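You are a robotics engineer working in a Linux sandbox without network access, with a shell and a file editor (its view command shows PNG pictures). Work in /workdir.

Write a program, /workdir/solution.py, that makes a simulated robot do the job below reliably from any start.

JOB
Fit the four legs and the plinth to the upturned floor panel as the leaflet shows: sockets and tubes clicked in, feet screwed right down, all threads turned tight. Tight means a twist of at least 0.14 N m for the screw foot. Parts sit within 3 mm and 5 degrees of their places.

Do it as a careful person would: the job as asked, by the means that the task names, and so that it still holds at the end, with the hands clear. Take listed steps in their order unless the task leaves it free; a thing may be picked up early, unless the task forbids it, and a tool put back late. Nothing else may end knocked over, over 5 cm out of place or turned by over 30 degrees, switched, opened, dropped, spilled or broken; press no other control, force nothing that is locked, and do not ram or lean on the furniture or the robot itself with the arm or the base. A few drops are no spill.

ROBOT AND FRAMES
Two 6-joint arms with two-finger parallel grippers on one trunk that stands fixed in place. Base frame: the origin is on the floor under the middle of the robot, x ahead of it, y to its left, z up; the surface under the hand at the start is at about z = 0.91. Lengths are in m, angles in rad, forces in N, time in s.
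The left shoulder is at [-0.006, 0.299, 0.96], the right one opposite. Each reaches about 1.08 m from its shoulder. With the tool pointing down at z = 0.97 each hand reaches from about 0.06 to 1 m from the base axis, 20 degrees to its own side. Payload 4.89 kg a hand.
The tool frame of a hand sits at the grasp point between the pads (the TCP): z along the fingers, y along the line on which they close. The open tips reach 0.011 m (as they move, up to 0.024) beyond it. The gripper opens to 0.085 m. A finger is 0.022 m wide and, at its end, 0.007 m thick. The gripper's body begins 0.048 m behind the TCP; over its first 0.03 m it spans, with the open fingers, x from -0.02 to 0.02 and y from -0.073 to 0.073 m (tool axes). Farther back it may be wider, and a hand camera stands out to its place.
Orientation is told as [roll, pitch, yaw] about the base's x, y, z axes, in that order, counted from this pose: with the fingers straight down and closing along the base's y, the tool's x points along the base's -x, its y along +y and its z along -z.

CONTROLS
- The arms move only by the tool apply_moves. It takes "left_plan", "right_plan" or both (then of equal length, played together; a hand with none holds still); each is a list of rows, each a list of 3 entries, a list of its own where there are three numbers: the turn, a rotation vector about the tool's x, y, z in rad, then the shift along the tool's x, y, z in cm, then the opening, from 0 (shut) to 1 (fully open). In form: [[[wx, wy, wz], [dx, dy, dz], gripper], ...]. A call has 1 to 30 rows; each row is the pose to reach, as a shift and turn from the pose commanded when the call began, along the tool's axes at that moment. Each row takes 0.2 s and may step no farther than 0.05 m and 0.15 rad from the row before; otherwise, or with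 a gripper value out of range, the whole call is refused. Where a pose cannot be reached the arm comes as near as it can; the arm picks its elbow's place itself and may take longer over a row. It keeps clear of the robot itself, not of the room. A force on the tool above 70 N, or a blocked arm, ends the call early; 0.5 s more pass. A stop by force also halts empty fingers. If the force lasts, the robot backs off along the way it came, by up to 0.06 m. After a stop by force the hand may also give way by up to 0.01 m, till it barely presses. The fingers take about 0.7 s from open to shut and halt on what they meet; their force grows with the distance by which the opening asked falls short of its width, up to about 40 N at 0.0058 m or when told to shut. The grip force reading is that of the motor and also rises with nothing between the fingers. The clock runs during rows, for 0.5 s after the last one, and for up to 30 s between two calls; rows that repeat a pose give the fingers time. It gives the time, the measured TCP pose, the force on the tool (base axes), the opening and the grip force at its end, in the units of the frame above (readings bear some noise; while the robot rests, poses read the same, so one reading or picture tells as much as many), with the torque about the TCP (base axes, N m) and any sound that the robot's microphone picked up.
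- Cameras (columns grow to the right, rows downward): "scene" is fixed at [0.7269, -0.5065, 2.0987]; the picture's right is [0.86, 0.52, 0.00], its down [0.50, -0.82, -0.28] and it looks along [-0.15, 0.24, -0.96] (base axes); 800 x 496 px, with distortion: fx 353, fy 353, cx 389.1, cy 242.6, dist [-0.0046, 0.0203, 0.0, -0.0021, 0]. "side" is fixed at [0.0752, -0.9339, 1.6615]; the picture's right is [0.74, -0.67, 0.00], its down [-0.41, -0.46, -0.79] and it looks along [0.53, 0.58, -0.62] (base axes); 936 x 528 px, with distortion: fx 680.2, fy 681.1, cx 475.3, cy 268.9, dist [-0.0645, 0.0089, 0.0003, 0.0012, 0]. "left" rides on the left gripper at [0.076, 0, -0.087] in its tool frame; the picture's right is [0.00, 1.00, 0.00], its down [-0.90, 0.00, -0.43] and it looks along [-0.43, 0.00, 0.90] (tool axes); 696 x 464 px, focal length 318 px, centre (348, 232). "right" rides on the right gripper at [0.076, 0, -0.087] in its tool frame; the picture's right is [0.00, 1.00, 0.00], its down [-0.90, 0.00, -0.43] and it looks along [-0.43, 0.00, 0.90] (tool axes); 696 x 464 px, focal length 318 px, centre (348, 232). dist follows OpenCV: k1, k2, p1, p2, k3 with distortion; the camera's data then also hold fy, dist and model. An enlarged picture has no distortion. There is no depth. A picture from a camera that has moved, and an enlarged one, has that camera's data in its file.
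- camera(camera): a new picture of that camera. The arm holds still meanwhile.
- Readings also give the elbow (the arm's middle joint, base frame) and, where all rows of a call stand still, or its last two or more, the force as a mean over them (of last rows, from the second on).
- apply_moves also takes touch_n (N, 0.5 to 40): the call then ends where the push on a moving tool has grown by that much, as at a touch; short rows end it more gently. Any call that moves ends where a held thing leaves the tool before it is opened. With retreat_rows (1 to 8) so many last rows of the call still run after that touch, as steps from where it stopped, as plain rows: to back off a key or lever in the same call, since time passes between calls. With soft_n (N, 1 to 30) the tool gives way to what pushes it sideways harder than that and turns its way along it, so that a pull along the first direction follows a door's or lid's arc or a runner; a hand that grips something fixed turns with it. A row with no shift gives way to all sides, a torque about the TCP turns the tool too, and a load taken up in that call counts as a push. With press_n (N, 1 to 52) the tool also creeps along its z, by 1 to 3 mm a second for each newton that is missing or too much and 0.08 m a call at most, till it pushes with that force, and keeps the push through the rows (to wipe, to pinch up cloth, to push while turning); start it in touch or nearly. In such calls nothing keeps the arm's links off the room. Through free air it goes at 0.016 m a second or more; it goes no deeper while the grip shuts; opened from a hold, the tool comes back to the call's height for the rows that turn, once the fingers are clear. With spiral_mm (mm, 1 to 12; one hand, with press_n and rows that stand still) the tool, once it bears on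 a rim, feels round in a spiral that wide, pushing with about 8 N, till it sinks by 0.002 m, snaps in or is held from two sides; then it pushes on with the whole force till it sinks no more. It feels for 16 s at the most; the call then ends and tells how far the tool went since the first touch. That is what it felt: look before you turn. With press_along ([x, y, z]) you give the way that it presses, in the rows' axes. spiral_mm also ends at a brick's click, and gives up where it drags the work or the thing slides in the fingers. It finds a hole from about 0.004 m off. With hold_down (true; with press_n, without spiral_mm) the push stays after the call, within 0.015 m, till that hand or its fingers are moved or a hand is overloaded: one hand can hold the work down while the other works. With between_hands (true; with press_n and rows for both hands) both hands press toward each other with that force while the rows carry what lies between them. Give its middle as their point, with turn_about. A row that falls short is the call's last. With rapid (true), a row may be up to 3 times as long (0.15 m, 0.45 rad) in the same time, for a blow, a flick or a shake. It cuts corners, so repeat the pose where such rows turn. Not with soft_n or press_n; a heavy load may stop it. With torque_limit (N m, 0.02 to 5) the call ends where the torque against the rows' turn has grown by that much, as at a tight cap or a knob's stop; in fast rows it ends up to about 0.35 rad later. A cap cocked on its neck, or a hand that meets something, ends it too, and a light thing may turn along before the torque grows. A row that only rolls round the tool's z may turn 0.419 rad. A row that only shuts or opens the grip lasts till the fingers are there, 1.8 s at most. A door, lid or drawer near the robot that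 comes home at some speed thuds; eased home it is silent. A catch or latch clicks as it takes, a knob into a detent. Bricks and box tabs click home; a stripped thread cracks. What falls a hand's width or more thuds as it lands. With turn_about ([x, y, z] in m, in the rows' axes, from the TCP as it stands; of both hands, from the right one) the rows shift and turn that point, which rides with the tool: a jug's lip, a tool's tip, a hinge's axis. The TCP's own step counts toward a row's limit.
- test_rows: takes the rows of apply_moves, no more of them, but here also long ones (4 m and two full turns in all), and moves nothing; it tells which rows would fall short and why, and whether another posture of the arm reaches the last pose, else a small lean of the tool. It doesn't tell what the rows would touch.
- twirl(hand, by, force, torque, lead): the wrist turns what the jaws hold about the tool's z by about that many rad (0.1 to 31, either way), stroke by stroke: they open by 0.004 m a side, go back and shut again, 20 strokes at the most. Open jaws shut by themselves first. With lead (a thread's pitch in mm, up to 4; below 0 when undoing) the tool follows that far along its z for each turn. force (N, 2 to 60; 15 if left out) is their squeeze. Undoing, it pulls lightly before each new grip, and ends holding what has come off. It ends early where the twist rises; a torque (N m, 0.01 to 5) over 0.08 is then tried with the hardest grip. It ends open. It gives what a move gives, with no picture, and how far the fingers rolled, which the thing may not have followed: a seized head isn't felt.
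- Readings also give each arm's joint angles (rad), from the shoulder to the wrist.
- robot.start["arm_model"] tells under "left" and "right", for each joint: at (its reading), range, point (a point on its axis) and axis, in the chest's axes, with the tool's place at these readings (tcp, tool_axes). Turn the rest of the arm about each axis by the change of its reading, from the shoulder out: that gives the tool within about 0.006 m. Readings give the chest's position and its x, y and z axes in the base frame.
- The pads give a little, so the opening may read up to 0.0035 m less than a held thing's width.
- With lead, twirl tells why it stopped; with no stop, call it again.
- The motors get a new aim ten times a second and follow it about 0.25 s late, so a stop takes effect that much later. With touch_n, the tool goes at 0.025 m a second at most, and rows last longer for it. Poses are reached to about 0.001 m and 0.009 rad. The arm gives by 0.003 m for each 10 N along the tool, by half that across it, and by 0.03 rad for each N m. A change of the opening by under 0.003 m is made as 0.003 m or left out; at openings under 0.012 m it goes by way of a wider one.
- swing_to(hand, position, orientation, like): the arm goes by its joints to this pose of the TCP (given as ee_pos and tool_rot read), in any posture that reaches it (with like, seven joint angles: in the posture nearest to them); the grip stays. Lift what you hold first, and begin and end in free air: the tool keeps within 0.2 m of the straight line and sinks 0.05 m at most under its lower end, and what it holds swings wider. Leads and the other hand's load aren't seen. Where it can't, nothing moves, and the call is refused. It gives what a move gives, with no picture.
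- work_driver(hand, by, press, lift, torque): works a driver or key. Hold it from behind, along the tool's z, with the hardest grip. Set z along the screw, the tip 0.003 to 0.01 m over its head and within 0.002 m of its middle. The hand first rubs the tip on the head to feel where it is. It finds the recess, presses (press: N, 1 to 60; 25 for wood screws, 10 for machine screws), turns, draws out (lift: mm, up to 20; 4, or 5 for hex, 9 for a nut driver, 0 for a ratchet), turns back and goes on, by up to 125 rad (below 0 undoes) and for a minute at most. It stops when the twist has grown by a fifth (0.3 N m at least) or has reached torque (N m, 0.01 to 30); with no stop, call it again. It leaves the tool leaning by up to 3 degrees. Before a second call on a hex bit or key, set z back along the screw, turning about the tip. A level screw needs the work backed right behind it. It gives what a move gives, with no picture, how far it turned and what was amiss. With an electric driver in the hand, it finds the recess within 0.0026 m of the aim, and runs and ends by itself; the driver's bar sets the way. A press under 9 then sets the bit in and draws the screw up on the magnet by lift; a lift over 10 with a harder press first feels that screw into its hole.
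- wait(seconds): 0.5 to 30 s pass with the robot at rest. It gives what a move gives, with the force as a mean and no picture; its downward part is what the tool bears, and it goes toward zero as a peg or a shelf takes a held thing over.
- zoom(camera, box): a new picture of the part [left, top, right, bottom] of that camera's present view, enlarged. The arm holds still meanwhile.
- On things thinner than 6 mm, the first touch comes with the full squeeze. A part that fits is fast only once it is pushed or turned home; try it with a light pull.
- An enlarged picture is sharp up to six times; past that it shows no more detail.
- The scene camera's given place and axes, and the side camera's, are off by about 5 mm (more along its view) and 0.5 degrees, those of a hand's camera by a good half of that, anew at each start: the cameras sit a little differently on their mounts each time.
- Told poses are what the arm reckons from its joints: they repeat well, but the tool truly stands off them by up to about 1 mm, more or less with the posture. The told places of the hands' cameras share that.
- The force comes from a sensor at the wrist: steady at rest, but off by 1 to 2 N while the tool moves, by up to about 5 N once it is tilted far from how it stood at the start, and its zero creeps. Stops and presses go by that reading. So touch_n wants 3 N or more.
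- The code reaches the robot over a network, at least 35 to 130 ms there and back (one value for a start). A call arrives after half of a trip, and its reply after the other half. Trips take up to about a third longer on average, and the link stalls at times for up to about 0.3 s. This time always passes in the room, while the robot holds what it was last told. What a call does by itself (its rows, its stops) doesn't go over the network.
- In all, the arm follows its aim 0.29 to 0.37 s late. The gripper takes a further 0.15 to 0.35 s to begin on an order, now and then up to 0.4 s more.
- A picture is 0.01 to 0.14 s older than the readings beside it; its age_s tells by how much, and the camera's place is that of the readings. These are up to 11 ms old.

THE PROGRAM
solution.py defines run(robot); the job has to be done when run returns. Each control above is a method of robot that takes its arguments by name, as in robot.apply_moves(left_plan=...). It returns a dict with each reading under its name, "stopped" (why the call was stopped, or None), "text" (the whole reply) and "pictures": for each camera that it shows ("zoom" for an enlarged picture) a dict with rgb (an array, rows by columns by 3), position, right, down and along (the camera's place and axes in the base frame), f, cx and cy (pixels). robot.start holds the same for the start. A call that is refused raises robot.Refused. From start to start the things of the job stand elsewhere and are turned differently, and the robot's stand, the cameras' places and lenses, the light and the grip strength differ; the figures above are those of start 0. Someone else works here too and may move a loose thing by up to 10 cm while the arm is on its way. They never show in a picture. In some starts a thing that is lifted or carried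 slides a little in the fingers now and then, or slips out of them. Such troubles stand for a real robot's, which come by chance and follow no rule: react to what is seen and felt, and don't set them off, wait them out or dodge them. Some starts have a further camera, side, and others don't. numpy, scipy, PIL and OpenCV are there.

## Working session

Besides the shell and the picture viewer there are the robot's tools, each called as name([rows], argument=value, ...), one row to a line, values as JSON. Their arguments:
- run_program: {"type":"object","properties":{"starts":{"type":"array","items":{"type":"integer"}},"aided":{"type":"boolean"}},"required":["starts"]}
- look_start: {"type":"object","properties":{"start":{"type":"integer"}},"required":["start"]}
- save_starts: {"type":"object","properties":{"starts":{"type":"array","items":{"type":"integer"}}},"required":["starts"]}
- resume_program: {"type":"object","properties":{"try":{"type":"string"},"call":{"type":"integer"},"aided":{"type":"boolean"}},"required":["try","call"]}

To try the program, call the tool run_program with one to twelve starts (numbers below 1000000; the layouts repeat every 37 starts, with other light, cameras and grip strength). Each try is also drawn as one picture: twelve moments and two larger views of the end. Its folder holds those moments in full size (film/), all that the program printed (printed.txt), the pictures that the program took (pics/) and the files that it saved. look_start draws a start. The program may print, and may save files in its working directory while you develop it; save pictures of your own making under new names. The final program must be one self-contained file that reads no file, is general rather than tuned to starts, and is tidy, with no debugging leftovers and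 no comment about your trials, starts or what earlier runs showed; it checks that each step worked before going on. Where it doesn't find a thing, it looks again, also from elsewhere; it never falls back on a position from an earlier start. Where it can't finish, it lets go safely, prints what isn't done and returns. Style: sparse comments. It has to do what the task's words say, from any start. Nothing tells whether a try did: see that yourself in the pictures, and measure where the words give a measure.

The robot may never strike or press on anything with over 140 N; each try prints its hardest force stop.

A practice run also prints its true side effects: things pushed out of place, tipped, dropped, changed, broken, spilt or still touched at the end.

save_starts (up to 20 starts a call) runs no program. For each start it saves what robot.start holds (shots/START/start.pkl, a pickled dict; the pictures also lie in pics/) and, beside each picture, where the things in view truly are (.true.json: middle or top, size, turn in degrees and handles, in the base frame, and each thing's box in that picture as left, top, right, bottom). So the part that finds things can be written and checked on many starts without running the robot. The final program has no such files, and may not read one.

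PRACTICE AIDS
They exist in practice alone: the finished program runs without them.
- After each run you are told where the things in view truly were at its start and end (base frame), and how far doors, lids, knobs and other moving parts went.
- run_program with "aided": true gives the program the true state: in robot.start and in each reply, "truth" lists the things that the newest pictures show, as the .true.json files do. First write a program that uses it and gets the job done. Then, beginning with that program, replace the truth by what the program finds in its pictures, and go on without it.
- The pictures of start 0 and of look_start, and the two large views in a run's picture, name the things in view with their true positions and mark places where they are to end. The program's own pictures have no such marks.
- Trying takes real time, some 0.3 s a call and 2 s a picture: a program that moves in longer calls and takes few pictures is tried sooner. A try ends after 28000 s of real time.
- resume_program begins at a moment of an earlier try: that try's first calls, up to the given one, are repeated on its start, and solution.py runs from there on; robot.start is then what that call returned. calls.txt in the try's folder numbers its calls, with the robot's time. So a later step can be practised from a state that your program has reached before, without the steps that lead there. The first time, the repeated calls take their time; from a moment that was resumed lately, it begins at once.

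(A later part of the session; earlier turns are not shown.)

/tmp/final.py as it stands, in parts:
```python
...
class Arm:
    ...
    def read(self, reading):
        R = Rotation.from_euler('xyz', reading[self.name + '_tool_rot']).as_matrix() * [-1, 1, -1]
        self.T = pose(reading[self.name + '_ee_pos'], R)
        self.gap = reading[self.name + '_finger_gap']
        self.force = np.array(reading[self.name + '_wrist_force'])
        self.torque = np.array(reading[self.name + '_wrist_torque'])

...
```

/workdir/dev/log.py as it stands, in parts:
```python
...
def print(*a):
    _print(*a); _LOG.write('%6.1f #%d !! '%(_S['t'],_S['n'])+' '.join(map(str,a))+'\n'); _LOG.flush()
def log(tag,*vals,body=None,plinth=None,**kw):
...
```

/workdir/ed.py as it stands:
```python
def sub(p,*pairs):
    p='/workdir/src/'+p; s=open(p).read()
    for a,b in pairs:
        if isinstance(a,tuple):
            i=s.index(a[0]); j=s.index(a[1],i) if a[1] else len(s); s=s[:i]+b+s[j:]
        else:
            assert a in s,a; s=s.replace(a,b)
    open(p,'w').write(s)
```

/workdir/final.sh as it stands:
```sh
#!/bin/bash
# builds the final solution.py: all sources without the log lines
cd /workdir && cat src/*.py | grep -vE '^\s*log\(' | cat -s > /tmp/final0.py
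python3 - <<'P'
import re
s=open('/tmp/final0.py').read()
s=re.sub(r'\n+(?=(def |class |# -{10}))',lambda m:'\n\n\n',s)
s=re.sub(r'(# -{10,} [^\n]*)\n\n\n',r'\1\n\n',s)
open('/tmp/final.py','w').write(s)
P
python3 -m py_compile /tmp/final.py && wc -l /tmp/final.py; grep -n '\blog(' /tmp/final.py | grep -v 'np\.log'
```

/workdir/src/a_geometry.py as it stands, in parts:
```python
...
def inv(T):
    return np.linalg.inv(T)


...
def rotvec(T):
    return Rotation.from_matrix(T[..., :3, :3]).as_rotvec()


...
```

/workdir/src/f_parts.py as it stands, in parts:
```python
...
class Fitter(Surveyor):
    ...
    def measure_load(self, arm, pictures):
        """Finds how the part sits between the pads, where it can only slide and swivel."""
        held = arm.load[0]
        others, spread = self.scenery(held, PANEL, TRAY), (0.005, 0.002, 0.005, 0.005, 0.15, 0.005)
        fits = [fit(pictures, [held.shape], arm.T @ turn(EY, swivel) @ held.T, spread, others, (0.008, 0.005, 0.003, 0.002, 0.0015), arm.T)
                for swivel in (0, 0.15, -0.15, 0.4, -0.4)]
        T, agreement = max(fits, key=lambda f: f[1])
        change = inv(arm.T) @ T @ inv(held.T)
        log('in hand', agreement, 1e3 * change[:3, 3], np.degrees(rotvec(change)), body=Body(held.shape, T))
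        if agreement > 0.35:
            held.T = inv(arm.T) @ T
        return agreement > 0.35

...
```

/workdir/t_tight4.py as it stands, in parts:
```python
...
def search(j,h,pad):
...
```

```bash
cd /workdir && cp -r src bak/src_033 && cat src/c_vision.py
```

```text
# ---------------------------------------------------------------- pictures

CAMERA = pose((0.076, 0, -0.087), axes(np.array([-0.4309, 0, 0.9024]), EY))


# How a thing's edge shows on the way out: weights of brightening, darkening and warming.
TONES = {'hole': (14, -14, 0), 'dark': (13, 8, 16), 'grey': (0, 0, 20), 'board': (8, 8, 20)}


def nudge(T, change):
    return T @ pose(change[:3]) @ turn(change[3:])


class Picture:
    def __init__(self, data, arm=None, other=None):
        self.rgb = data['rgb'].astype(np.float32)
        self.size = np.array(self.rgb.shape[1::-1])
        self.f = np.array([data['f'], data.get('fy', data['f'])])
        self.centre = np.array([data['cx'], data['cy']]) - 0.5
        self.dist = data.get('dist')
        self.told = pose(data['position'], axes(np.array(data['along']), np.array(data['right'])))
        self.arm = arm
        self.aim(arm.lens if arm else np.zeros(6))
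        self.fingers = np.zeros(self.rgb.shape[:2], np.uint8)
        if arm:
            self.mask_fingers(self.told @ inv(CAMERA), arm.gap)
        if other:
            self.mask_fingers(other.T, other.gap)
            for ball in np.concatenate(other.balls(other.T, other.gap)):
                if ball[3] > 0.0105 and (ball[:3] - self.eye) @ self.T[:3, 2] > ball[3]:
                    self.paint(self.fingers, ball[:3] + ball[3] * heading(np.arange(12) * np.pi / 6) @ axes(ball[:3] - self.eye, self.T[:3, 0]).T)

    def mask_fingers(self, tool, gap):
        for side in (1, -1):
            balls = finger_balls(gap, side)
            boxes = balls[:, None, :3] + grid([-1, 1], [-1, 1], [-1, 1]) * (balls[:, None, 3:] + 0.0015)
            for group in (boxes[:27], boxes[[12, 14, 24, 26, 27, 28]], boxes[27:]):
                self.paint(self.fingers, place(tool, group.reshape(-1, 3)))
        self.paint(self.fingers, place(tool, Solid((0, 0, -0.064), (0.021, 0.06, 0.009)).corners))

    def aim(self, lens):
        self.T = nudge(self.told, lens)
        self.eye = self.T[:3, 3]

    def project(self, points):
        v = (points - self.eye) @ self.T[:3, :3]
        xy = v[..., :2] / np.maximum(v[..., 2:], 0.01)
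        if self.dist is not None:
            k1, k2, p1, p2, k3 = self.dist
            r2 = np.minimum((xy * xy).sum(-1, keepdims=True), 2)
            xy = xy * (1 + r2 * (k1 + r2 * (k2 + r2 * k3)) + 2 * (xy @ [p2, p1])[..., None]) + r2 * [p2, p1]
        return xy * self.f + self.centre

    def scale(self, point):
        return self.f[0] / max((point - self.eye) @ self.T[:3, 2], 0.02)

    def paint(self, mask, corners):
        uv = np.clip(self.project(corners), -4000, 4000)
        cv2.fillConvexPoly(mask, cv2.convexHull((uv * 16).astype(np.int32)), 1, shift=4)

    def cover(self, bodies):
        mask = np.zeros_like(self.fingers)
        for body in bodies:
            for piece in body.shape.pieces:
                self.paint(mask, place(body.T, piece))
        return mask

    def pick(self, image, uv, outside=0):
        u, v = np.rint(uv[..., 0]).astype(int), np.rint(uv[..., 1]).astype(int)
        inside = (u >= 0) & (v >= 0) & (u < self.size[0]) & (v < self.size[1])
        return np.where(inside, image[v * inside, u * inside], outside)

    def sample(self, image, uv):
        return cv2.remap(image, uv.astype(np.float32), None, cv2.INTER_LINEAR, borderMode=cv2.BORDER_REPLICATE)

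    def shows(self, points):
        return self.pick(self.fingers, self.project(points), 1) == 0

    @cached_property
    def warmth(self):
        """Red over blue: high on wood, low on everything that belongs to the job."""
        smooth = np.log(cv2.GaussianBlur(self.rgb, (0, 0), 1.2) + 6)
        return smooth[..., 0] - smooth[..., 2]

    @cached_property
    def light(self):
        return np.log(cv2.GaussianBlur(self.rgb.mean(2), (0, 0), 0.8) + 40)

    def outline(self, body):
        """Points on the body's outline, and its outward direction there in the picture."""
        points, normals = [np.zeros((0, 3))], [np.zeros((0, 2))]
        if body.shape.facing and body.shape.facing * unit(self.eye - body.middle) @ body.T[:3, 2] < 0.25:
            return points[0], normals[0]
        for piece in body.shape.pieces:
            corners = place(body.T, piece)
            uv = self.project(corners)
            hull = cv2.convexHull(uv.astype(np.float32), returnPoints=False)[:, 0]
            side = uv[np.roll(hull, -1)] - uv[hull]
            length = np.r_[0, np.cumsum(norm(side, axis=1))]
            count = int(np.clip(length[-1] / 3, 4, 240))
            marks = (np.arange(count) + 0.5) * length[-1] / count
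            i = np.clip(np.searchsorted(length, marks) - 1, 0, len(hull) - 1)
            t = ((marks - length[i]) / np.maximum(length[i + 1] - length[i], 1e-9))[:, None]
            points.append(corners[hull[i]] * (1 - t) + corners[np.roll(hull, -1)[i]] * t)
            normals.append(unit(side[i][:, ::-1] * [1, -1]))
        points, normals = np.concatenate(points), np.concatenate(normals)
        if len(body.shape.pieces) == 1:
            return points, normals
        free = self.pick(self.cover([body]), self.project(points) + 2.5 * normals) == 0
        return points[free], normals[free]

    def in_view(self, points, normals, hidden, screens):
        """Which outline points are clear of the hidden pixels and not behind one of the screens."""
        uv = self.project(points)
        free = np.all([self.pick(hidden, uv + offset * normals, 1) == 0 for offset in (-3, 0, 4)], 0)
        rays = points + np.geomspace(0.006, 0.11, 10)[:, None, None] * unit(self.eye - points)
        for body in screens:
            free &= body.distance(rays).min(0) > 0
        return free

    def edges(self, body, hidden, reach, screens=()):
        """Outline points in view, their normals, how far out the edge lies (px) and how clear it is."""
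        points, normals = self.outline(body)
        free = self.in_view(points, normals, hidden, screens)
        points, normals = points[free], normals[free]
        if len(points) < 5:
            return None
        offsets = span(reach + 1, 0.5)
        across = self.project(points)[:, None] + offsets[:, None] * normals[:, None]
        light, warmth = (p[:, 2:] - p[:, :-2] for p in (self.sample(self.light, across), self.sample(self.warmth, across)))
        brighter, darker, warmer = TONES[body.shape.tone]
        rise, offsets = np.where(light > 0, brighter, -darker) * light + warmer * warmth, offsets[1:-1]
        peaks = (rise[:, 1:-1] >= rise[:, :-2]) & (rise[:, 1:-1] > rise[:, 2:])
        best = 1 + (peaks * rise[:, 1:-1].clip(0) * np.exp(-(offsets[1:-1] / reach) ** 2)).argmax(1)
        before, top, after = (rise[np.arange(len(best)), best + k] for k in (-1, 0, 1))
        found = offsets[best] + np.clip(0.25 * (after - before) / np.maximum(2 * top - before - after, 1e-6), -0.5, 0.5)
        return points, normals, found, np.clip(top, 0, 1) * peaks.any(1)


def robust_step(J, offsets, weights, drift, spread, scatter):
    """The change that explains the offsets best, with outliers discounted and a prior spread."""
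    J, step = J * spread, np.zeros(len(spread))
    for width in (3 * scatter, 1.5 * scatter, scatter, scatter):
        w = weights / (1 + ((offsets - J @ step) / width) ** 2) / 2
        step = np.linalg.solve(J.T @ (J * w[:, None]) + np.eye(len(spread)), J.T @ (w * offsets) - drift / spread)
    return step * spread


def edge_slopes(picture, points, normals, frame):
    """How far the outline moves outward in the picture for each shift and turn in the frame."""
    directions = frame[:3, :3].T[:, None]
    moves = np.concatenate([np.broadcast_to(directions, (3, len(points), 3)), np.cross(directions, points - frame[:3, 3])])
    return ((picture.project(points + 1e-5 * moves) - picture.project(points)) * normals).sum(-1).T / 1e-5


def fit(pictures, shapes, T, spread, others=(), reaches=(0.008, 0.005, 0.003, 0.002), frame=None):
    """Moves the shapes' pose onto their edges; gives it and the share of the outline that agrees.

    spread: how far the pose may shift along and turn about the frame's axes.
    """
    if frame is None:
        frame = pose(place(T, shapes[0].middle[None])[0])
    offset, drift, spread = inv(frame) @ T, np.zeros(6), np.maximum(spread, 1e-6)
    hidden = [p.fingers | p.cover(b for b in others if b.shape.tone == 'dark') for p in pictures]
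    screens = [b for b in others if b.shape.tone != 'dark']
    shapes = list(shapes) + shapes[0].mouths
    agreement = 0
    for reach in reaches:
        T, rows = nudge(frame, drift) @ offset, []
        for picture, mask in zip(pictures, hidden):
            pixels = float(np.clip(reach * picture.scale(frame[:3, 3]), 2, 30))
            for shape in shapes:
                darker = [Body(s, T) for s in shapes if s.tone == 'dark' and shape is BOARD]
                found = picture.edges(Body(shape, T), mask | picture.cover(darker) if darker else mask, pixels, screens)
                if found:
                    J = edge_slopes(picture, found[0], found[1], pose(drift[:3] @ frame[:3, :3].T) @ frame)
                    rows.append(np.c_[J, found[2], found[3], np.full(len(J), max(pixels / 4, 0.6))])
        if not rows:
            return T, 0
        rows = np.concatenate(rows)
        step = robust_step(rows[:, :6], rows[:, 6], rows[:, 7], drift, spread, rows[:, 8])
        drift = drift + step
        miss = rows[:, 6] - rows[:, :6] @ step
        agreement = (rows[:, 7] * np.exp(-0.5 * (miss / (2 * rows[:, 8])) ** 2)).sum() / (len(rows) + 10)
    return nudge(frame, drift) @ offset, agreement


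def calibrate(pictures, panel):
    """Finds how each hand camera sits on its mount, together with the panel, from the holes."""
    arms = list(dict.fromkeys(p.arm for p in pictures))
    spread = np.r_[[0.01, 0.01, 1e-6, 1e-6, 1e-6, 0.03], np.tile([0.003] * 3 + [0.006] * 3, len(arms))]
    drift = np.zeros(len(spread))
    for shape, reach in [(PANEL, 12), (PANEL, 8), (PANEL, 5), (BORES, 5), (BORES, 3), (BORES, 2), (BORES, 2)]:
        blocks = []
        for picture in pictures:
            found = picture.edges(Body(shape, nudge(panel, drift[:6])), picture.fingers, reach)
            if found:
                J, column = np.zeros((len(found[0]), len(spread))), 6 + 6 * arms.index(picture.arm)
                J[:, :6] = edge_slopes(picture, found[0], found[1], panel)
                J[:, column:column + 6] = -edge_slopes(picture, found[0], found[1], picture.T)
                blocks.append(np.c_[J, found[2], found[3]])
        if not blocks:
            return panel, 0
        rows = np.concatenate(blocks)
        bias = np.median(rows[:, -2]) if shape is BORES else 0
        drift += robust_step(rows[:, :-2], rows[:, -2] - bias, rows[:, -1], drift, spread, reach / 4)
        for i, arm in enumerate(arms):
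            arm.lens = drift[6 + 6 * i:12 + 6 * i].copy()
        for picture in pictures:
            picture.aim(picture.arm.lens)
    return nudge(panel, drift[:6]), np.mean(rows[:, -1] * (np.abs(rows[:, -2] - bias) < 1))


def plate_scores(pictures, corner, sides, poses, band, shade=0.0):
    """How well a grey rectangle in each pose stands out against wood: by being cooler or, with shade, darker."""
    t = np.linspace(0.06, 0.94, 10)[:, None]
    a, b = np.array(sides)
    rim = corner + np.array([t * a, t * a + b, t * b, t * b + a])
    outward = np.array([-unit(b), unit(b), -unit(a), unit(a)])[:, None] * band
    scores = np.zeros(len(poses))
    for p in pictures:
        tone = np.where(p.fingers, np.nan, p.warmth + shade * p.light)
        for part in np.array_split(np.arange(len(poses)), 1 + len(poses) // 4000):
            inner, outer = (p.pick(tone, p.project(place(poses[part], (rim + k * outward).reshape(-1, 3))), np.nan) for k in (-1, 1))
            scores[part] += np.nan_to_num(np.clip((outer - inner) / 0.3, -1, 1)).mean(1) / len(pictures)
    return scores


def plate_search(pictures, corner, sides, poses, band, shade=0.0):
    scores = plate_scores(pictures, corner, sides, poses, band, shade)
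    return poses[scores.argmax()], scores.max()


def layouts(T, dx, dy, yaw):
    g = grid(dx, dy, yaw)
    return pose(T[:3, 3] + g * [1, 1, 0]) @ turn(EZ, g[:, 2]) @ pose(R=T[:3, :3])


def find_panel(pictures, near, reach, swing):
    corner, sides = np.array([-0.150, -0.182, 0]), (0.300 * EX, 0.364 * EY)
    T, _ = plate_search(pictures, corner, sides, layouts(near, span(reach, 0.015), span(reach, 0.015), span(swing, 0.1)), 0.016)
    T, score = plate_search(pictures, corner, sides, layouts(T, span(0.015, 0.003), span(0.015, 0.003), span(0.1, 0.02)), 0.007)
    return T, score


def blue_bar(pictures, panel):
    """How much bluer than the panel the place of the bar beside FRONT is."""
    strip = grid(np.arange(0.110, 0.145, 0.001), np.r_[-0.14:-0.06:0.005, 0.06:0.14:0.005], [0])
    total = 0
    for p in pictures:
        uv = p.project(place(panel, strip))
        warmth = np.where(p.shows(place(panel, strip)), p.pick(p.warmth, uv), 0).reshape(35, -1)
        total += (np.median(warmth, 0) - warmth.min(0)).mean()
    return total


def find_tray(pictures, panel):
    """The tray lies about under the panel; its holders show as light blocks with dark holes."""
    holes = grid([0.123, -0.098], [0.26, 0.35, -0.26, -0.35], [0.017])
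    rims = holes[:, None] + heading(np.arange(8) * np.pi / 4) * 0.019
    poses = layouts(pose(panel[:3, 3] * [1, 1, 0] + TRAY_Z * EZ), span(0.11, 0.003), span(0.11, 0.003), span(0.06, 0.015))
    ground = grid(span(0.36, 0.002), span(0.54, 0.002), [0])
    views = []
    for p in pictures:
        points = ground + panel[:3, 3]
        red = np.log(p.pick(cv2.GaussianBlur(p.rgb[..., 0], (0, 0), 1), p.project(points)) + 8)
        red = red.reshape(361, -1).astype(np.float32)
        ring = np.min([np.roll(red, d, (0, 1)) for d in np.rint((rims[0] - holes[0])[:, :2] / 0.002).astype(int)], 0)
        views.append(np.where(p.shows(points).reshape(red.shape), np.clip(ring - red, 0, 0.5), 0))
    spots = cv2.GaussianBlur(np.sum(views, 0), (0, 0), 2)
    cells = np.rint((place(poses, holes)[..., :2] - panel[:2, 3] + [0.36, 0.54]) / 0.002).astype(int)
    scores = np.sqrt(spots[cells[..., 0], cells[..., 1]]).sum(1)
    return poses[(scores - 3 * norm(poses[:, :2, 3] - panel[:2, 3], axis=1)).argmax()]


def find_leaflet(pictures, panel):
    lean = turn(EY, 0.42)
    corner, sides = -0.21 * EY, (0.42 * EY, 0.29 * lean[:3, 2])
    near = pose(panel[:3, 3] * [1, 1, 0] + [0.35, -0.5, TABLE_Z]) @ turn(EZ, -0.2)
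    T, _ = plate_search(pictures, corner, sides, layouts(near, span(0.22, 0.015), span(0.22, 0.015), span(0.6, 0.08)), 0.02)
    return T @ lean



def inward(mask):
    return cv2.distanceTransform(mask.astype(np.uint8), cv2.DIST_L2, 3)


def dark_depth(picture, ground, known):
    """How far each pixel lies inside a patch that may be a part (px, below 0 outside, nan if unknown)."""
    scale = picture.scale(ground.mean(0))
    free = (picture.fingers | picture.cover(b for b in known if b.shape.tone == 'dark')) == 0
    seen = picture.pick(picture.warmth, picture.project(ground[picture.shows(ground)]))
    cool = free & (picture.warmth < (np.percentile(seen, 80) if len(seen) else 0.5) - 0.25)
    backdrop = cool & (inward(inward(cool) < 0.04 * scale) < 0.046 * scale)
    light = np.log(cv2.GaussianBlur(picture.rgb.mean(2), (0, 0), 1) + 5)
    regions = [free & (inward(picture.cover([body]) == 0) < 2.5) for body in known if body.shape is PANEL]
    grey = np.any(regions, 0)
    wood, tone, size = (free & ~backdrop & ~grey).astype(np.float32), light + 6 * picture.warmth, (int(0.15 * scale) | 1,) * 2
    patch = tone < cv2.blur(tone * wood, size) / (cv2.blur(wood, size) + 1e-6) - 0.9
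    for region in regions:
        if region.any():
            shade = np.median(light[region]) - light
            dark = region & (shade > np.clip(0.5 * cv2.dilate(shade, np.ones((int(0.025 * scale) | 1,) * 2)), 0.45, 0.8))
            patch[region] = inward(inward(~dark) < 0.008 * scale)[region] > 0.008 * scale - 1
    patch = cv2.morphologyEx((patch & free).astype(np.uint8), cv2.MORPH_OPEN, np.ones((3, 3)))
    patch = cv2.morphologyEx(patch, cv2.MORPH_CLOSE, np.ones((5, 5)))
    depth = inward(patch) - inward(patch == 0)
    return np.where(free & (grey | ~backdrop), depth - 0.5 * np.sign(depth), np.nan)


def attitudes(shape):
    """Poses with the shape's middle at the origin and its axis in all directions."""
    steps = [(0, 1), (25, 8), (47, 12), (70, 16), (90, 18), (110, 16), (145, 8), (180, 1)]
    directions = np.concatenate([leaning(rad(np.full(n, tilt)), np.arange(n) * 2 * np.pi / n) for tilt, n in steps])
    if shape is TUBE:
        directions = np.r_[[EZ], leaning(rad(np.full(18, 90)), np.arange(18) * np.pi / 18), directions[9:21]]
    return pose(R=axes(directions, np.array([0.83, 0.55, 0.07]))) @ pose(-shape.middle)


def guesses(pictures, depths, seed, shape):
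    """The attitudes and places near the seed whose outlines follow the patches best."""
    poses = attitudes(shape)
    corners = place(poses, shape.corners)
    reach = (0.025, 0.01) if shape is TUBE else (0.015, 0.015)
    bearings = turn(EZ, np.arctan2(poses[:, 1, 2], poses[:, 0, 2]))
    shifts = place(bearings, grid(span(reach[0], 0.005), span(reach[1], 0.005), [0, 0.008, 0.017, 0.026]))
    middles = seed * [1, 1, 0] + (TABLE_Z - corners[..., 2].min(1))[:, None] * EZ
    corners = corners + middles[:, None]
    cost = np.zeros(shifts.shape[:2])
    for picture, depth in zip(pictures, depths):
        extreme = (picture.project(corners) @ heading(np.arange(16) * np.pi / 8)[:, :2].T).argmax(1)
        rim = np.take_along_axis(corners, extreme[..., None], 1)
        if shape is TUBE:
            rim = np.concatenate([rim, (rim + np.roll(rim, 1, 1)) / 2], 1)
        inside = picture.pick(depth, picture.project(rim[:, None] + shifts[:, :, None]), np.nan) / picture.scale(seed)
        cost += np.nan_to_num(np.where(inside > 0, np.minimum(inside, 0.005), np.minimum(-inside, 0.012)), nan=0.003).mean(-1)
    return [(cost[i, k] / len(pictures), shape, pose(middles[i] + shifts[i, k]) @ poses[i]) for i, k in enumerate(cost.argmin(1))]


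def fit_part(pictures, part, others, reaches=(0.009, 0.006, 0.004, 0.002)):
    T, agreement = fit(pictures, [part.shape], part.T, [0.01, 0.01, 0.01, 0.25, 0.25, 0], others, reaches, part.T @ pose(part.shape.middle))
    return Body(part.shape, T), agreement


def refit_part(pictures, part, shapes, others):
    """The best fit at the part's place, tried for each of the shapes from all attitudes."""
    starts = [part] + [Body(shape, pose(part.middle) @ T) for shape in shapes for T in attitudes(shape)]
    return max((fit_part(pictures, start, others) for start in starts), key=lambda f: f[1])


def by_rings(pictures, tube, others=()):
    """The tube turned and slid so that its three light rings are at the top end, and how clear they are."""
    marks = np.arange(-0.02, 0.134, 0.0005)
    response = np.zeros(len(marks))
    for picture in pictures:
        eye = place(inv(tube.T), picture.eye[None])[0]
        around = 0.0155 * heading(np.arctan2(eye[1], eye[0]) + span(0.7, 0.1))
        uv = picture.project(place(tube.T, around[:, None] + marks[:, None] * EZ))
        seen = picture.pick(picture.fingers | picture.cover(b for b in others if b.shape.tone == 'dark'), uv, 1) == 0
        light = picture.sample(np.log(picture.rgb.mean(2) + 10), uv)
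        profile = np.where(seen.sum(0) > 4, (light * seen).sum(0) / seen.sum(0).clip(1), np.nan)
        rings, gaps, beside = ([np.roll(profile, k) for k in ks] for ks in ((-8, 0, 8), (-4, 4), (-13, 13)))
        contrast = np.nan_to_num(np.min(rings, 0) - (np.mean(gaps, 0) + np.max(beside, 0)) / 2).clip(0, 0.25)
        response += np.max([np.roll(contrast, k) - 0.005 * abs(k) for k in range(-3, 4)], 0) / len(pictures)
    near_end = np.abs(np.abs(marks - tube.shape.middle[2]) - 0.0473) < 0.022
    best = (response * near_end).argmax()
    flip = turn(EX, np.pi * (marks[best] < tube.shape.middle[2]))
    return Body(TUBE, tube.T @ along(EZ, marks[best]) @ flip @ along(EZ, 0.0097 - TUBE.height)), response[best]


def filling(pictures, depths, part, others):
    """The share of the part's outline that has a dark patch inside it and none outside."""
    marks = []
    for picture, depth in zip(pictures, depths):
        points, normals = picture.outline(part)
        uv, step = picture.project(points), 0.004 * picture.scale(part.middle) * normals
        inner, outer = (np.nan_to_num(np.sign(picture.pick(depth, uv + k * step, np.nan))) for k in (-1, 1))
        outer[picture.pick(picture.cover(b for b in others if b.shape.tone == 'dark'), uv + step) > 0] = -1
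        free = picture.in_view(points, normals, picture.fingers, [b for b in others if b.shape.tone != 'dark'])
        marks.append(np.where(free, np.where(inner < 0, -1, inner * (1 - outer) / 2), 0.2))
    return np.concatenate(marks).mean()


def overlap(a, b):
    balls = a.shape.balls
    return -(b.distance(place(a.T, balls[:, :3])) - balls[:, 3]).min()


def find_parts(pictures, centre, half, known):
    """The loose parts within that distance of the centre, each with a score."""
    ground = centre * [1, 1, 0] + grid(span(half[0], 0.004), span(half[1], 0.004), [TRAY_Z])
    depths = [dark_depth(p, ground[::7], known) for p in pictures]
    points = ground[:, None] + np.array([0.006, 0.018, 0.03, 0.045])[:, None] * EZ
    inside = np.array([p.pick(d, p.project(points), np.nan) / p.scale(centre) for p, d in zip(pictures, depths)])
    thick = np.where((~np.isnan(inside)).sum(0) >= 2, np.nan_to_num(inside, nan=1).min(0), 0)
    points, thick, found = points[thick > 0.008], thick[thick > 0.008], []
    apart = np.all([b.distance(points) > 0.004 for b in known if b.shape is not TRAY], 0)
    points, thick = points[apart], thick[apart]
    for _ in range(60):
        if not len(points):
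            break
        seed = points[thick.argmax()]
        apart = norm((points - seed)[:, :2], axis=1) > 0.02
        points, thick = points[apart], thick[apart]
        found += [g for shape in PARTS for g in sorted(guesses(pictures, depths, seed, shape), key=lambda g: g[0])[:6]]
    tried, scored = [], []
    for cost, shape, T in sorted(found, key=lambda g: g[0]):
        part = Body(shape, T)
        near = [(c, b) for c, b in tried if norm(b.middle - part.middle) < 0.022]
        if cost > min([0.0048] + [c + 0.0013 for c, _ in near]) or len(near) >= 8 or any(
                b.shape is shape and b.T[:3, 2] @ T[:3, 2] > 0.92 for _, b in near):
            continue
        tried.append((cost, part))
        part, agreement = fit_part(pictures, part, known)
        scored.append((agreement + filling(pictures, depths, part, known), part))
    parts, doubtful = [], []
    for score, part in sorted(scored, key=lambda s: -s[0]):
        if part.shape is not TUBE and 0.6 < score < 1.3 and all(overlap(part, b) < 0.006 for b in parts + doubtful):
            doubtful.append(part)
            part = refit_part(pictures, part, (SOCKET, FOOT), known + parts)[0]
        if all(overlap(part, b) < 0.006 for b in parts + known if b.shape is not TRAY):
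            parts.append(part)
    scored = []
    for part in parts:
        others = known + [b for b in parts if b is not part]
        ringed, clear = by_rings(pictures, part, others) if part.shape is TUBE else (part, 1)
        part, agreement = fit_part(pictures, ringed if clear > 0.03 else part, others, (0.003, 0.002, 0.002))
        scored.append((agreement + filling(pictures, depths, part, others) - 0.4 * (clear < 0.03), part))
    return scored


def fit_plinth(pictures, T, others, spread=(0.01, 0.01, 0, 0, 0, 0.05), reaches=(0.016, 0.012, 0.008, 0.005, 0.003, 0.002)):
    """The plinth's pose, and how well both its outline and its clips agree."""
    T, agreement = fit(pictures, PLINTH, T, spread, others, reaches)
    return T, min(agreement, fit(pictures, PLINTH[1:], T, np.full(6, 0.001), others + [Body(BOARD, T)], (0.003, 0.002))[1])


def find_plinth(pictures, centre, floors, reach, others):
    """The upright plinth near that place on one of the floors, whichever way it faces, and how well it agrees."""
    corner, sides, fits = -0.2 * EY, (0.4 * EY, BOARD_TOP * EZ), []
    poses = layouts(pose((*centre[:2], floors[0])), span(reach, 0.015), span(reach, 0.02), span(0.45, 0.075))
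    scores = [plate_scores(pictures, corner, sides, poses, 0.02, shade) for shade in (0, 0.6)]
    for i in (0, 1, 0, 1, 0, 1):
        board = poses[scores[i].argmax()]
        for score in scores:
            score[norm(poses[:, :3, 3] - board[:3, 3], axis=1) < 0.025] = -1
        board, _ = plate_search(pictures, corner, sides, layouts(board, span(0.016, 0.004), span(0.02, 0.005), span(0.08, 0.02)), 0.01, 0.6 * i)
        fits += [fit_plinth(pictures, at_height(board, z) @ turn(EZ, angle) @ along(EX, -BOARD_X), others)
                 for z in floors for angle in (0, np.pi)]
        if max(f[1] for f in fits) > 0.45:
            break
    return max(fits, key=lambda f: f[1])
```

```bash
cd /workdir && ./final.sh && cat > lint.py <<'P'
import ast,sys,re,collections
src=open(sys.argv[1]).read(); t=ast.parse(src)
loads=collections.Counter(); attrs=collections.Counter()
for n in ast.walk(t):
    if isinstance(n,ast.Name) and isinstance(n.ctx,ast.Load): loads[n.id]+=1
    if isinstance(n,ast.Attribute) and isinstance(n.ctx,ast.Load): attrs[n.attr]+=1
for n in t.body:
    names=[]
    if isinstance(n,(ast.FunctionDef,ast.ClassDef)): names=[n.name]
    elif isinstance(n,ast.Assign): names=[x.id for tg in n.targets for x in ast.walk(tg) if isinstance(x,ast.Name)]
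    elif isinstance(n,(ast.Import,ast.ImportFrom)): names=[(a.asname or a.name).split('.')[0] for a in n.names]
    for x in names:
        if not loads[x]: print('unused global',x)
    if isinstance(n,ast.ClassDef):
        for m in n.body:
            if isinstance(m,ast.FunctionDef) and not m.name.startswith('__') and not attrs[m.name]: print('unused method',n.name,m.name)
for n in ast.walk(t):
    if isinstance(n,ast.Attribute) and isinstance(n.ctx,ast.Store) and not attrs[n.attr]: print('unused attr',n.attr,n.lineno)
    if isinstance(n,ast.FunctionDef):
        st={x.id for x in ast.walk(n) if isinstance(x,ast.Name) and isinstance(x.ctx,ast.Store)}|{a.arg for a in n.args.args}
        ld={x.id for x in ast.walk(n) if isinstance(x,ast.Name) and isinstance(x.ctx,ast.Load)}
        for x in st-ld-{'_','self'}: print('unused local',n.name,x,n.lineno)
for i,l in enumerate(src.split('\n'),1):
    if len(l)>int(sys.argv[2]): print(i,len(l),l.strip()[:60])
P
python3 lint.py /tmp/final.py 130
```

```text
2062 /tmp/final.py
python3.13: can't open file '/workdir/lint.py': [Errno 2] No such file or directory
```

```bash
cd /workdir; cat > lint.py <<'P'
import ast,sys,re,collections
src=open(sys.argv[1]).read(); t=ast.parse(src)
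loads=collections.Counter(); attrs=collections.Counter()
for n in ast.walk(t):
    if isinstance(n,ast.Name) and isinstance(n.ctx,ast.Load): loads[n.id]+=1
    if isinstance(n,ast.Attribute) and isinstance(n.ctx,ast.Load): attrs[n.attr]+=1
for n in t.body:
    names=[]
    if isinstance(n,(ast.FunctionDef,ast.ClassDef)): names=[n.name]
    elif isinstance(n,ast.Assign): names=[x.id for tg in n.targets for x in ast.walk(tg) if isinstance(x,ast.Name)]
    elif isinstance(n,(ast.Import,ast.ImportFrom)): names=[(a.asname or a.name).split('.')[0] for a in n.names]
    for x in names:
        if not loads[x]: print('unused global',x)
    if isinstance(n,ast.ClassDef):
        for m in n.body:
            if isinstance(m,ast.FunctionDef) and not m.name.startswith('__') and not attrs[m.name]: print('unused method',n.name,m.name)
for n in ast.walk(t):
    if isinstance(n,ast.Attribute) and isinstance(n.ctx,ast.Store) and not attrs[n.attr]: print('unused attr',n.attr,n.lineno)
    if isinstance(n,ast.FunctionDef):
        st={x.id for x in ast.walk(n) if isinstance(x,ast.Name) and isinstance(x.ctx,ast.Store)}|{a.arg for a in n.args.args}
        ld={x.id for x in ast.walk(n) if isinstance(x,ast.Name) and isinstance(x.ctx,ast.Load)}
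        for x in st-ld-{'_','self'}: print('unused local',n.name,x,n.lineno)
for i,l in enumerate(src.split('\n'),1):
    if len(l)>int(sys.argv[2]): print(i,len(l),l.strip()[:60])
P
python3 lint.py /tmp/final.py 132
```

```text
unused global run
unused local measure_load change 1378
213 140 palm += [(x, side * (gap / 2 + y), z, 0.006) for x in (-0.01
295 134 near = ((high[:, None] + 0.04 > bulk[:, :3] - bulk[:, 3:]) &
375 146 self.paint(self.fingers, ball[:3] + ball[3] * heading(np.ara
568 133 inner, outer = (p.pick(tone, p.project(place(poses[part], (r
685 140 T, agreement = fit(pictures, [part.shape], part.T, [0.01, 0.
791 144 board, _ = plate_search(pictures, corner, sides, layouts(boa
957 142 room = arm.clearance(tools[order], max(arm.gap, arm.opening)
984 137 cost[within] += np.where(arm.clearance(tools[within], max(ar
1016 142 pictures += self.views(arm, panel[:3, 3] - 0.03 * EX, [heigh
1149 137 seen, agreement = max((fit(pictures, [shape], along(EZ, heig
1220 133 SPARE_HOLD = {SOCKET: Hold(SOCKET, 0.056, 0.012, 0.017), TUB
1382 139 fits = [fit(pictures, [held.shape], arm.T @ turn(EY, swivel)
1401 151 points = seat[:3, 3] + (entry + np.array([0, hover + 0.005, 
1576 146 rows = self.round_foot(hole, along(EZ, -done * PITCH / (2 * 
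1660 144 PARKS = np.r_[grid([-0.004], [0.1, -0.1, 0.06, -0.06], [0, 0
1725 135 room = np.min([arm.clearance(T, width, bodies).min(0), arm.c
1733 136 G = {arm: pose((0, arm.side * CLIP_Y, CLIP_Z)) @ turn(EZ, ya
1818 142 seen, agreement = max((fit(pictures, PLINTH, swivel @ turn(E
1819 146 self.scenery(), (0.012, 0.008, 0.005, 0.003, 0.002), swivel)
1865 143 self.check_standing([self.picture(arm) for arm in arms], (0.
1882 148 return [self.watch(self.other(*grips), place(self.panel, HOL
1890 138 guesses = [along(EX, (a + b) / 2) @ turn(EZ, (a - b) / (2 * 
1894 159 seen, agreement = max((fit(sum(views, []), PLINTH, frame @ g
1902 141 top, agreement = fit(pictures, [LEG], leg, (0.003, 0.003, 0,
1965 146 seen, agreement = fit_plinth(pictures, seat, self.scenery(*P
```

```bash
cd /workdir; python3 - <<'P'
from ed import sub
sub('f_parts.py',('''        change = inv(arm.T) @ T @ inv(held.T)
        log('in hand', agreement, 1e3 * change[:3, 3], np.degrees(rotvec(change)), body''','''        log('in hand', agreement, 1e3 * (inv(arm.T) @ T @ inv(held.T))[:3, 3], np.degrees(rotvec(inv(arm.T) @ T @ inv(held.T))), body'''))
import glob,ast,re
W=126
for p in sorted(glob.glob('src/*.py')):
    src=open(p).read(); out=[]; stack=[]; instr=False
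    for l in src.split('\n'):
        def scan(l,stack):
            c=[]; stack=list(stack); q=None
            for i,ch in enumerate(l):
                if q:
                    if ch==q: q=None
                    continue
                if ch in '\'"': q=ch
                elif ch=='#': break
                elif ch in '([{': stack.append(i)
                elif ch in ')]}' and stack: stack.pop()
                elif ch==' ' and stack and l[:i].strip():
                    if l[i+1:].startswith('for '): c.append((len(stack),0,i,stack[-1]))
                    elif l[i-1]==',' and not re.search(r'for [\w, ]*$',l[:i]): c.append((len(stack),1,i,stack[-1]))
                    elif l[i+1:].startswith(('+ ','& ')): c.append((len(stack),2,i,stack[-1]))
            return c,stack
        if l.count('"""')==1: instr=not instr; out.append(l); continue
        if instr or l.strip().startswith('"""'): out.append(l); continue
        c,new=scan(l,stack)
        if len(l)>W and not l.strip().startswith('log('):
            ok=[x for x in c if x[2]<=W and x[3]+1+len(l)-x[2]-1<=W and len(l)-x[2]>14]
            if ok:
                d,k,i,col=min(ok,key=lambda x:(x[0],x[1],-x[2]))
                a,b=l[:i],' '*(col+1)+l[i+1:]
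                print(a);print(b);print()
                out+=[a,b]; stack=scan(b,scan(a,stack)[1])[1]; continue
            print('MANUAL',p,l)
        out.append(l); stack=new
    new='\n'.join(out)
    assert ast.dump(ast.parse(new))==ast.dump(ast.parse(src))
    open('/tmp/w_'+p[4:],'w').write(new)
P
```

```text
STAND = Shape('stand',
              [Solid((BOARD_X, 0, -0.005), (0.04, 0.2, 0.005)), Solid((BOARD_X, 0, 0.01), (0.035, 0.08, 0.012))], 'wood')

    palm += [(x, side * (gap / 2 + y), z, 0.006) for x in (-0.013, 0, 0.013) for side in (1, -1)
             for y, z in ((0.004, -0.034), (0, -0.044))]

        local = np.concatenate([hand_balls(gap)]
                               + [np.c_[place(b.T, b.shape.balls[:, :3]), b.shape.balls[:, 3]] for b in load])

                near = ((high[:, None] + 0.04 > bulk[:, :3] - bulk[:, 3:])
                        & (low[:, None] - 0.04 < bulk[:, :3] + bulk[:, 3:])).all(2)

                    least = np.minimum(least,
                                       ball_gap(balls[:, near.any(1)] * PADDING, bulk[None, near.any(0)] * PADDING) - 0.005)

                    self.paint(self.fingers, ball[:3]
                               + ball[3] * heading(np.arange(12) * np.pi / 6) @ axes(ball[:3] - self.eye, self.T[:3, 0]).T)

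            inner, outer = (p.pick(tone, p.project(place(poses[part], (rim + k * outward).reshape(-1, 3))), np.nan)
                            for k in (-1, 1))

    T, _ = plate_search(pictures, corner, sides,
                        layouts(near, span(reach, 0.015), span(reach, 0.015), span(swing, 0.1)), 0.016)

    T, score = plate_search(pictures, corner, sides,
                            layouts(T, span(0.015, 0.003), span(0.015, 0.003), span(0.1, 0.02)), 0.007)

    return [(cost[i, k] / len(pictures), shape, pose(middles[i] + shifts[i, k]) @ poses[i])
            for i, k in enumerate(cost.argmin(1))]

    T, agreement = fit(pictures, [part.shape], part.T, [0.01, 0.01, 0.01, 0.25, 0.25, 0], others, reaches,
                       part.T @ pose(part.shape.middle))

        board, _ = plate_search(pictures, corner, sides,
                                layouts(board, span(0.016, 0.004), span(0.02, 0.005), span(0.08, 0.02)), 0.01, 0.6 * i)

        known = list(self.furniture.values()) + [Body(PANEL,
                                                      self.panel)] + self.legs(skip) + self.loose + self.plinth_bodies()

        room = arm.clearance(tools[order], max(arm.gap, arm.opening), self.bodies(),
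                             other.bulk(None if other.load else other.rest), arm.load)

        cost[within] += np.where(arm.clearance(tools[within], max(arm.gap, arm.opening), self.bodies(),
                                               other.bulk()) > 0.018, 0, np.inf)

            pictures = self.views(self.arms[attempt % 2], middle[:3, 3], [(-0.2, 0, 0.45)],
                                  across=EY) if attempt else overview[:1]

                    pictures += self.views(arm, panel[:3, 3] - 0.03 * EX, [height * EZ - back * ahead],
                                           across=np.cross(EZ, ahead), pitch=0.1)

        panel, agreement = max((fit(pictures, [PANEL, BORES], T, (0.006, 0.006, 0, 0, 0, 0.02),
                                    self.scenery(PANEL, TRAY), reaches)

        seen, agreement = max((fit(pictures, [shape], along(EZ, height) @ T,
                                   (0.005, 0.005, 0.003 if shape is FOOT else 0.0007, 0, 0, 0),

            height = self.follow_leg(self.views(arm, top + 0.02 * EZ,
                                                [(-0.16, 0, 0.16), (-0.02, 0.16 * arm.side, 0.16)]), hole)

        cost = 60 * (0.022 - contact).clip(0) + 80 * np.abs(x) + 90 * (z - tip + 0.013).clip(0) + 400 * (z - tip
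                                                                                                         + 0.004).clip(0)

HOLD = {SOCKET: Hold(SOCKET, 0.0415, 0.018, 0.043), TUBE: Hold(TUBE, 0.031, 0.045, 0.114),
        FOOT: Hold(FOOT, 0.048, 0.037, 0.051)}

SPARE_HOLD = {SOCKET: Hold(SOCKET, 0.056, 0.012, 0.017), TUBE: Hold(TUBE, 0.031, 0.012, 0.114),
              FOOT: Hold(FOOT, 0.034, 0.02, 0.037)}

        return sum(1.5 * np.exp(-norm((T - failed)[..., :3, 3], axis=-1) / 0.03 - norm((T - failed)[..., :3, :3],
                                                                                       axis=(-2, -1)))

        return T[np.min([b.distance(balls).min(1)
                         for b in self.loose + self.legs() + self.plinth_bodies() + [SHELF]], 0) > 0.022]

        parts = sorted((b for b in self.loose if b.shape is shape),
                       key=lambda b: -holes[ranked[self.arm_for(b.middle)][0]][0])

        for extra, own, rank in ((0, True, 0), (0.5, True, 1), (1, False, 0), (1.5, False, 1), (2, True, None),
                                 (3, False, None)):

        fits = [fit(pictures, [held.shape], arm.T @ turn(EY, swivel) @ held.T, spread, others,
                    (0.008, 0.005, 0.003, 0.002, 0.0015), arm.T)

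MANUAL src/f_parts.py             points = seat[:3, 3] + (entry + np.array([0, hover + 0.005, hover + 0.03]))[:, None, None] * EZ + 0.015 * heading(np.arange(4) * np.pi / 2)
            rows = self.round_foot(hole, along(EZ, -done * PITCH / (2 * np.pi)) @ start, needed / strokes,
                                   0.25 if start[2, 2] < -0.999 else 0.15)

        grips = grid(rad([-90, -80, -70, -60, 60, 70, 80, 90]), [0.072, 0.089, 0.097], [0],
                     np.arange(36) * np.pi / 18, [0], [0])

            effort = np.where(free, strain(arm, strokes) + 1.5 * np.abs(FOOT_LEANS)[:, None],
                              np.inf) + self.reluctance(strokes)

PARKS = np.r_[grid([-0.004], [0.1, -0.1, 0.06, -0.06], [0, 0.15, -0.15]),
              grid([-0.03, 0.03, -0.09], [0, 0.05, -0.05], [np.pi / 2, -np.pi / 2]),

        for lean, height, share in grid([0, 0.45], [PANEL_Z + 0.035, CLIPS_OVER_TUBES + 0.006, OVER_TUBES + 0.01],
                                        [0, 0.35, 0.7]):

                        turnings.append([*spot @ turn(EZ, [0, angle / 2, angle]) @ along(EX, -BOARD_X),
                                         at_height(goal, height)])

            room = np.min([arm.clearance(T, width, bodies).min(0),
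                           arm.clearance(T[:2], opening, bodies + [Body(BOARD, board)]).min(0),

        G = {arm: pose((0, arm.side * CLIP_Y, CLIP_Z)) @ turn(EZ, yaw) @ turn(EY, -lean) @ TOP @ along(EZ, -0.006)
             for arm in self.arms}

            a, b = (self.grip_costs(arm, G[arm], stops, RING_WIDTH, opening, start) + 2 * np.abs(lean - 0.78)
                    for arm in self.arms)

        for tip, arm in itertools.product(rad([0, 14, 21, 28] if start[0, 0] < -0.8 and start[2,
                                                                                              2] > 0.99 else [0]), self.arms):

        seen, agreement = max((fit(pictures, PLINTH, swivel @ turn(EY, angle) @ inv(swivel) @ carried,
                                   (0.004, 0.001, 0.004, 0.02, 0.1, 0.02),

                                   self.scenery(), (0.012, 0.008, 0.005, 0.003, 0.002), swivel) for angle in span(1.0, 0.08)),
                              key=lambda f: f[1])

        self.check_standing([self.picture(arm) for arm in arms],
                            (0.003, 0.003, 0, 0, 0, 0.01) if arms[1:] else (0.002, 0.002, 0, 0, 0, 0.003))

        return [self.watch(self.other(*grips), place(self.panel, HOLES[hole] + points.reshape(-1, 3)), -self.panel[:3, 0],
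                           self.plinth_bodies()[:1])

            guesses = [along(EX, (a + b) / 2) @ turn(EZ, (a - b) / (2 * CLIP_Y))
                       for a, b in grid(span(0.004, 0.004), span(0.004, 0.004))]

        seen, agreement = max((fit(sum(views, []), PLINTH, frame @ guess @ inv(frame) @ self.plinth, spread, self.legs(),
                                   (0.006, 0.004, 0.002, 0.0015), frame)

            top, agreement = fit(pictures, [LEG], leg, (0.003, 0.003, 0, 0, 0, 0), self.plinth_bodies(),
                                 (0.007, 0.005, 0.003, 0.002, 0.001))

        seen, agreement = fit_plinth(pictures, seat, self.scenery(*PLINTH), (0.004, 0.004, 0.002, 0.02, 0.05, 0.02),
                                     (0.008, 0.005, 0.003, 0.002))

        undone = [f'{shape.name} {hole + 1}' for shape in PARTS
                  for hole in range(len(HOLES)) if (shape, hole) not in self.secured]
```

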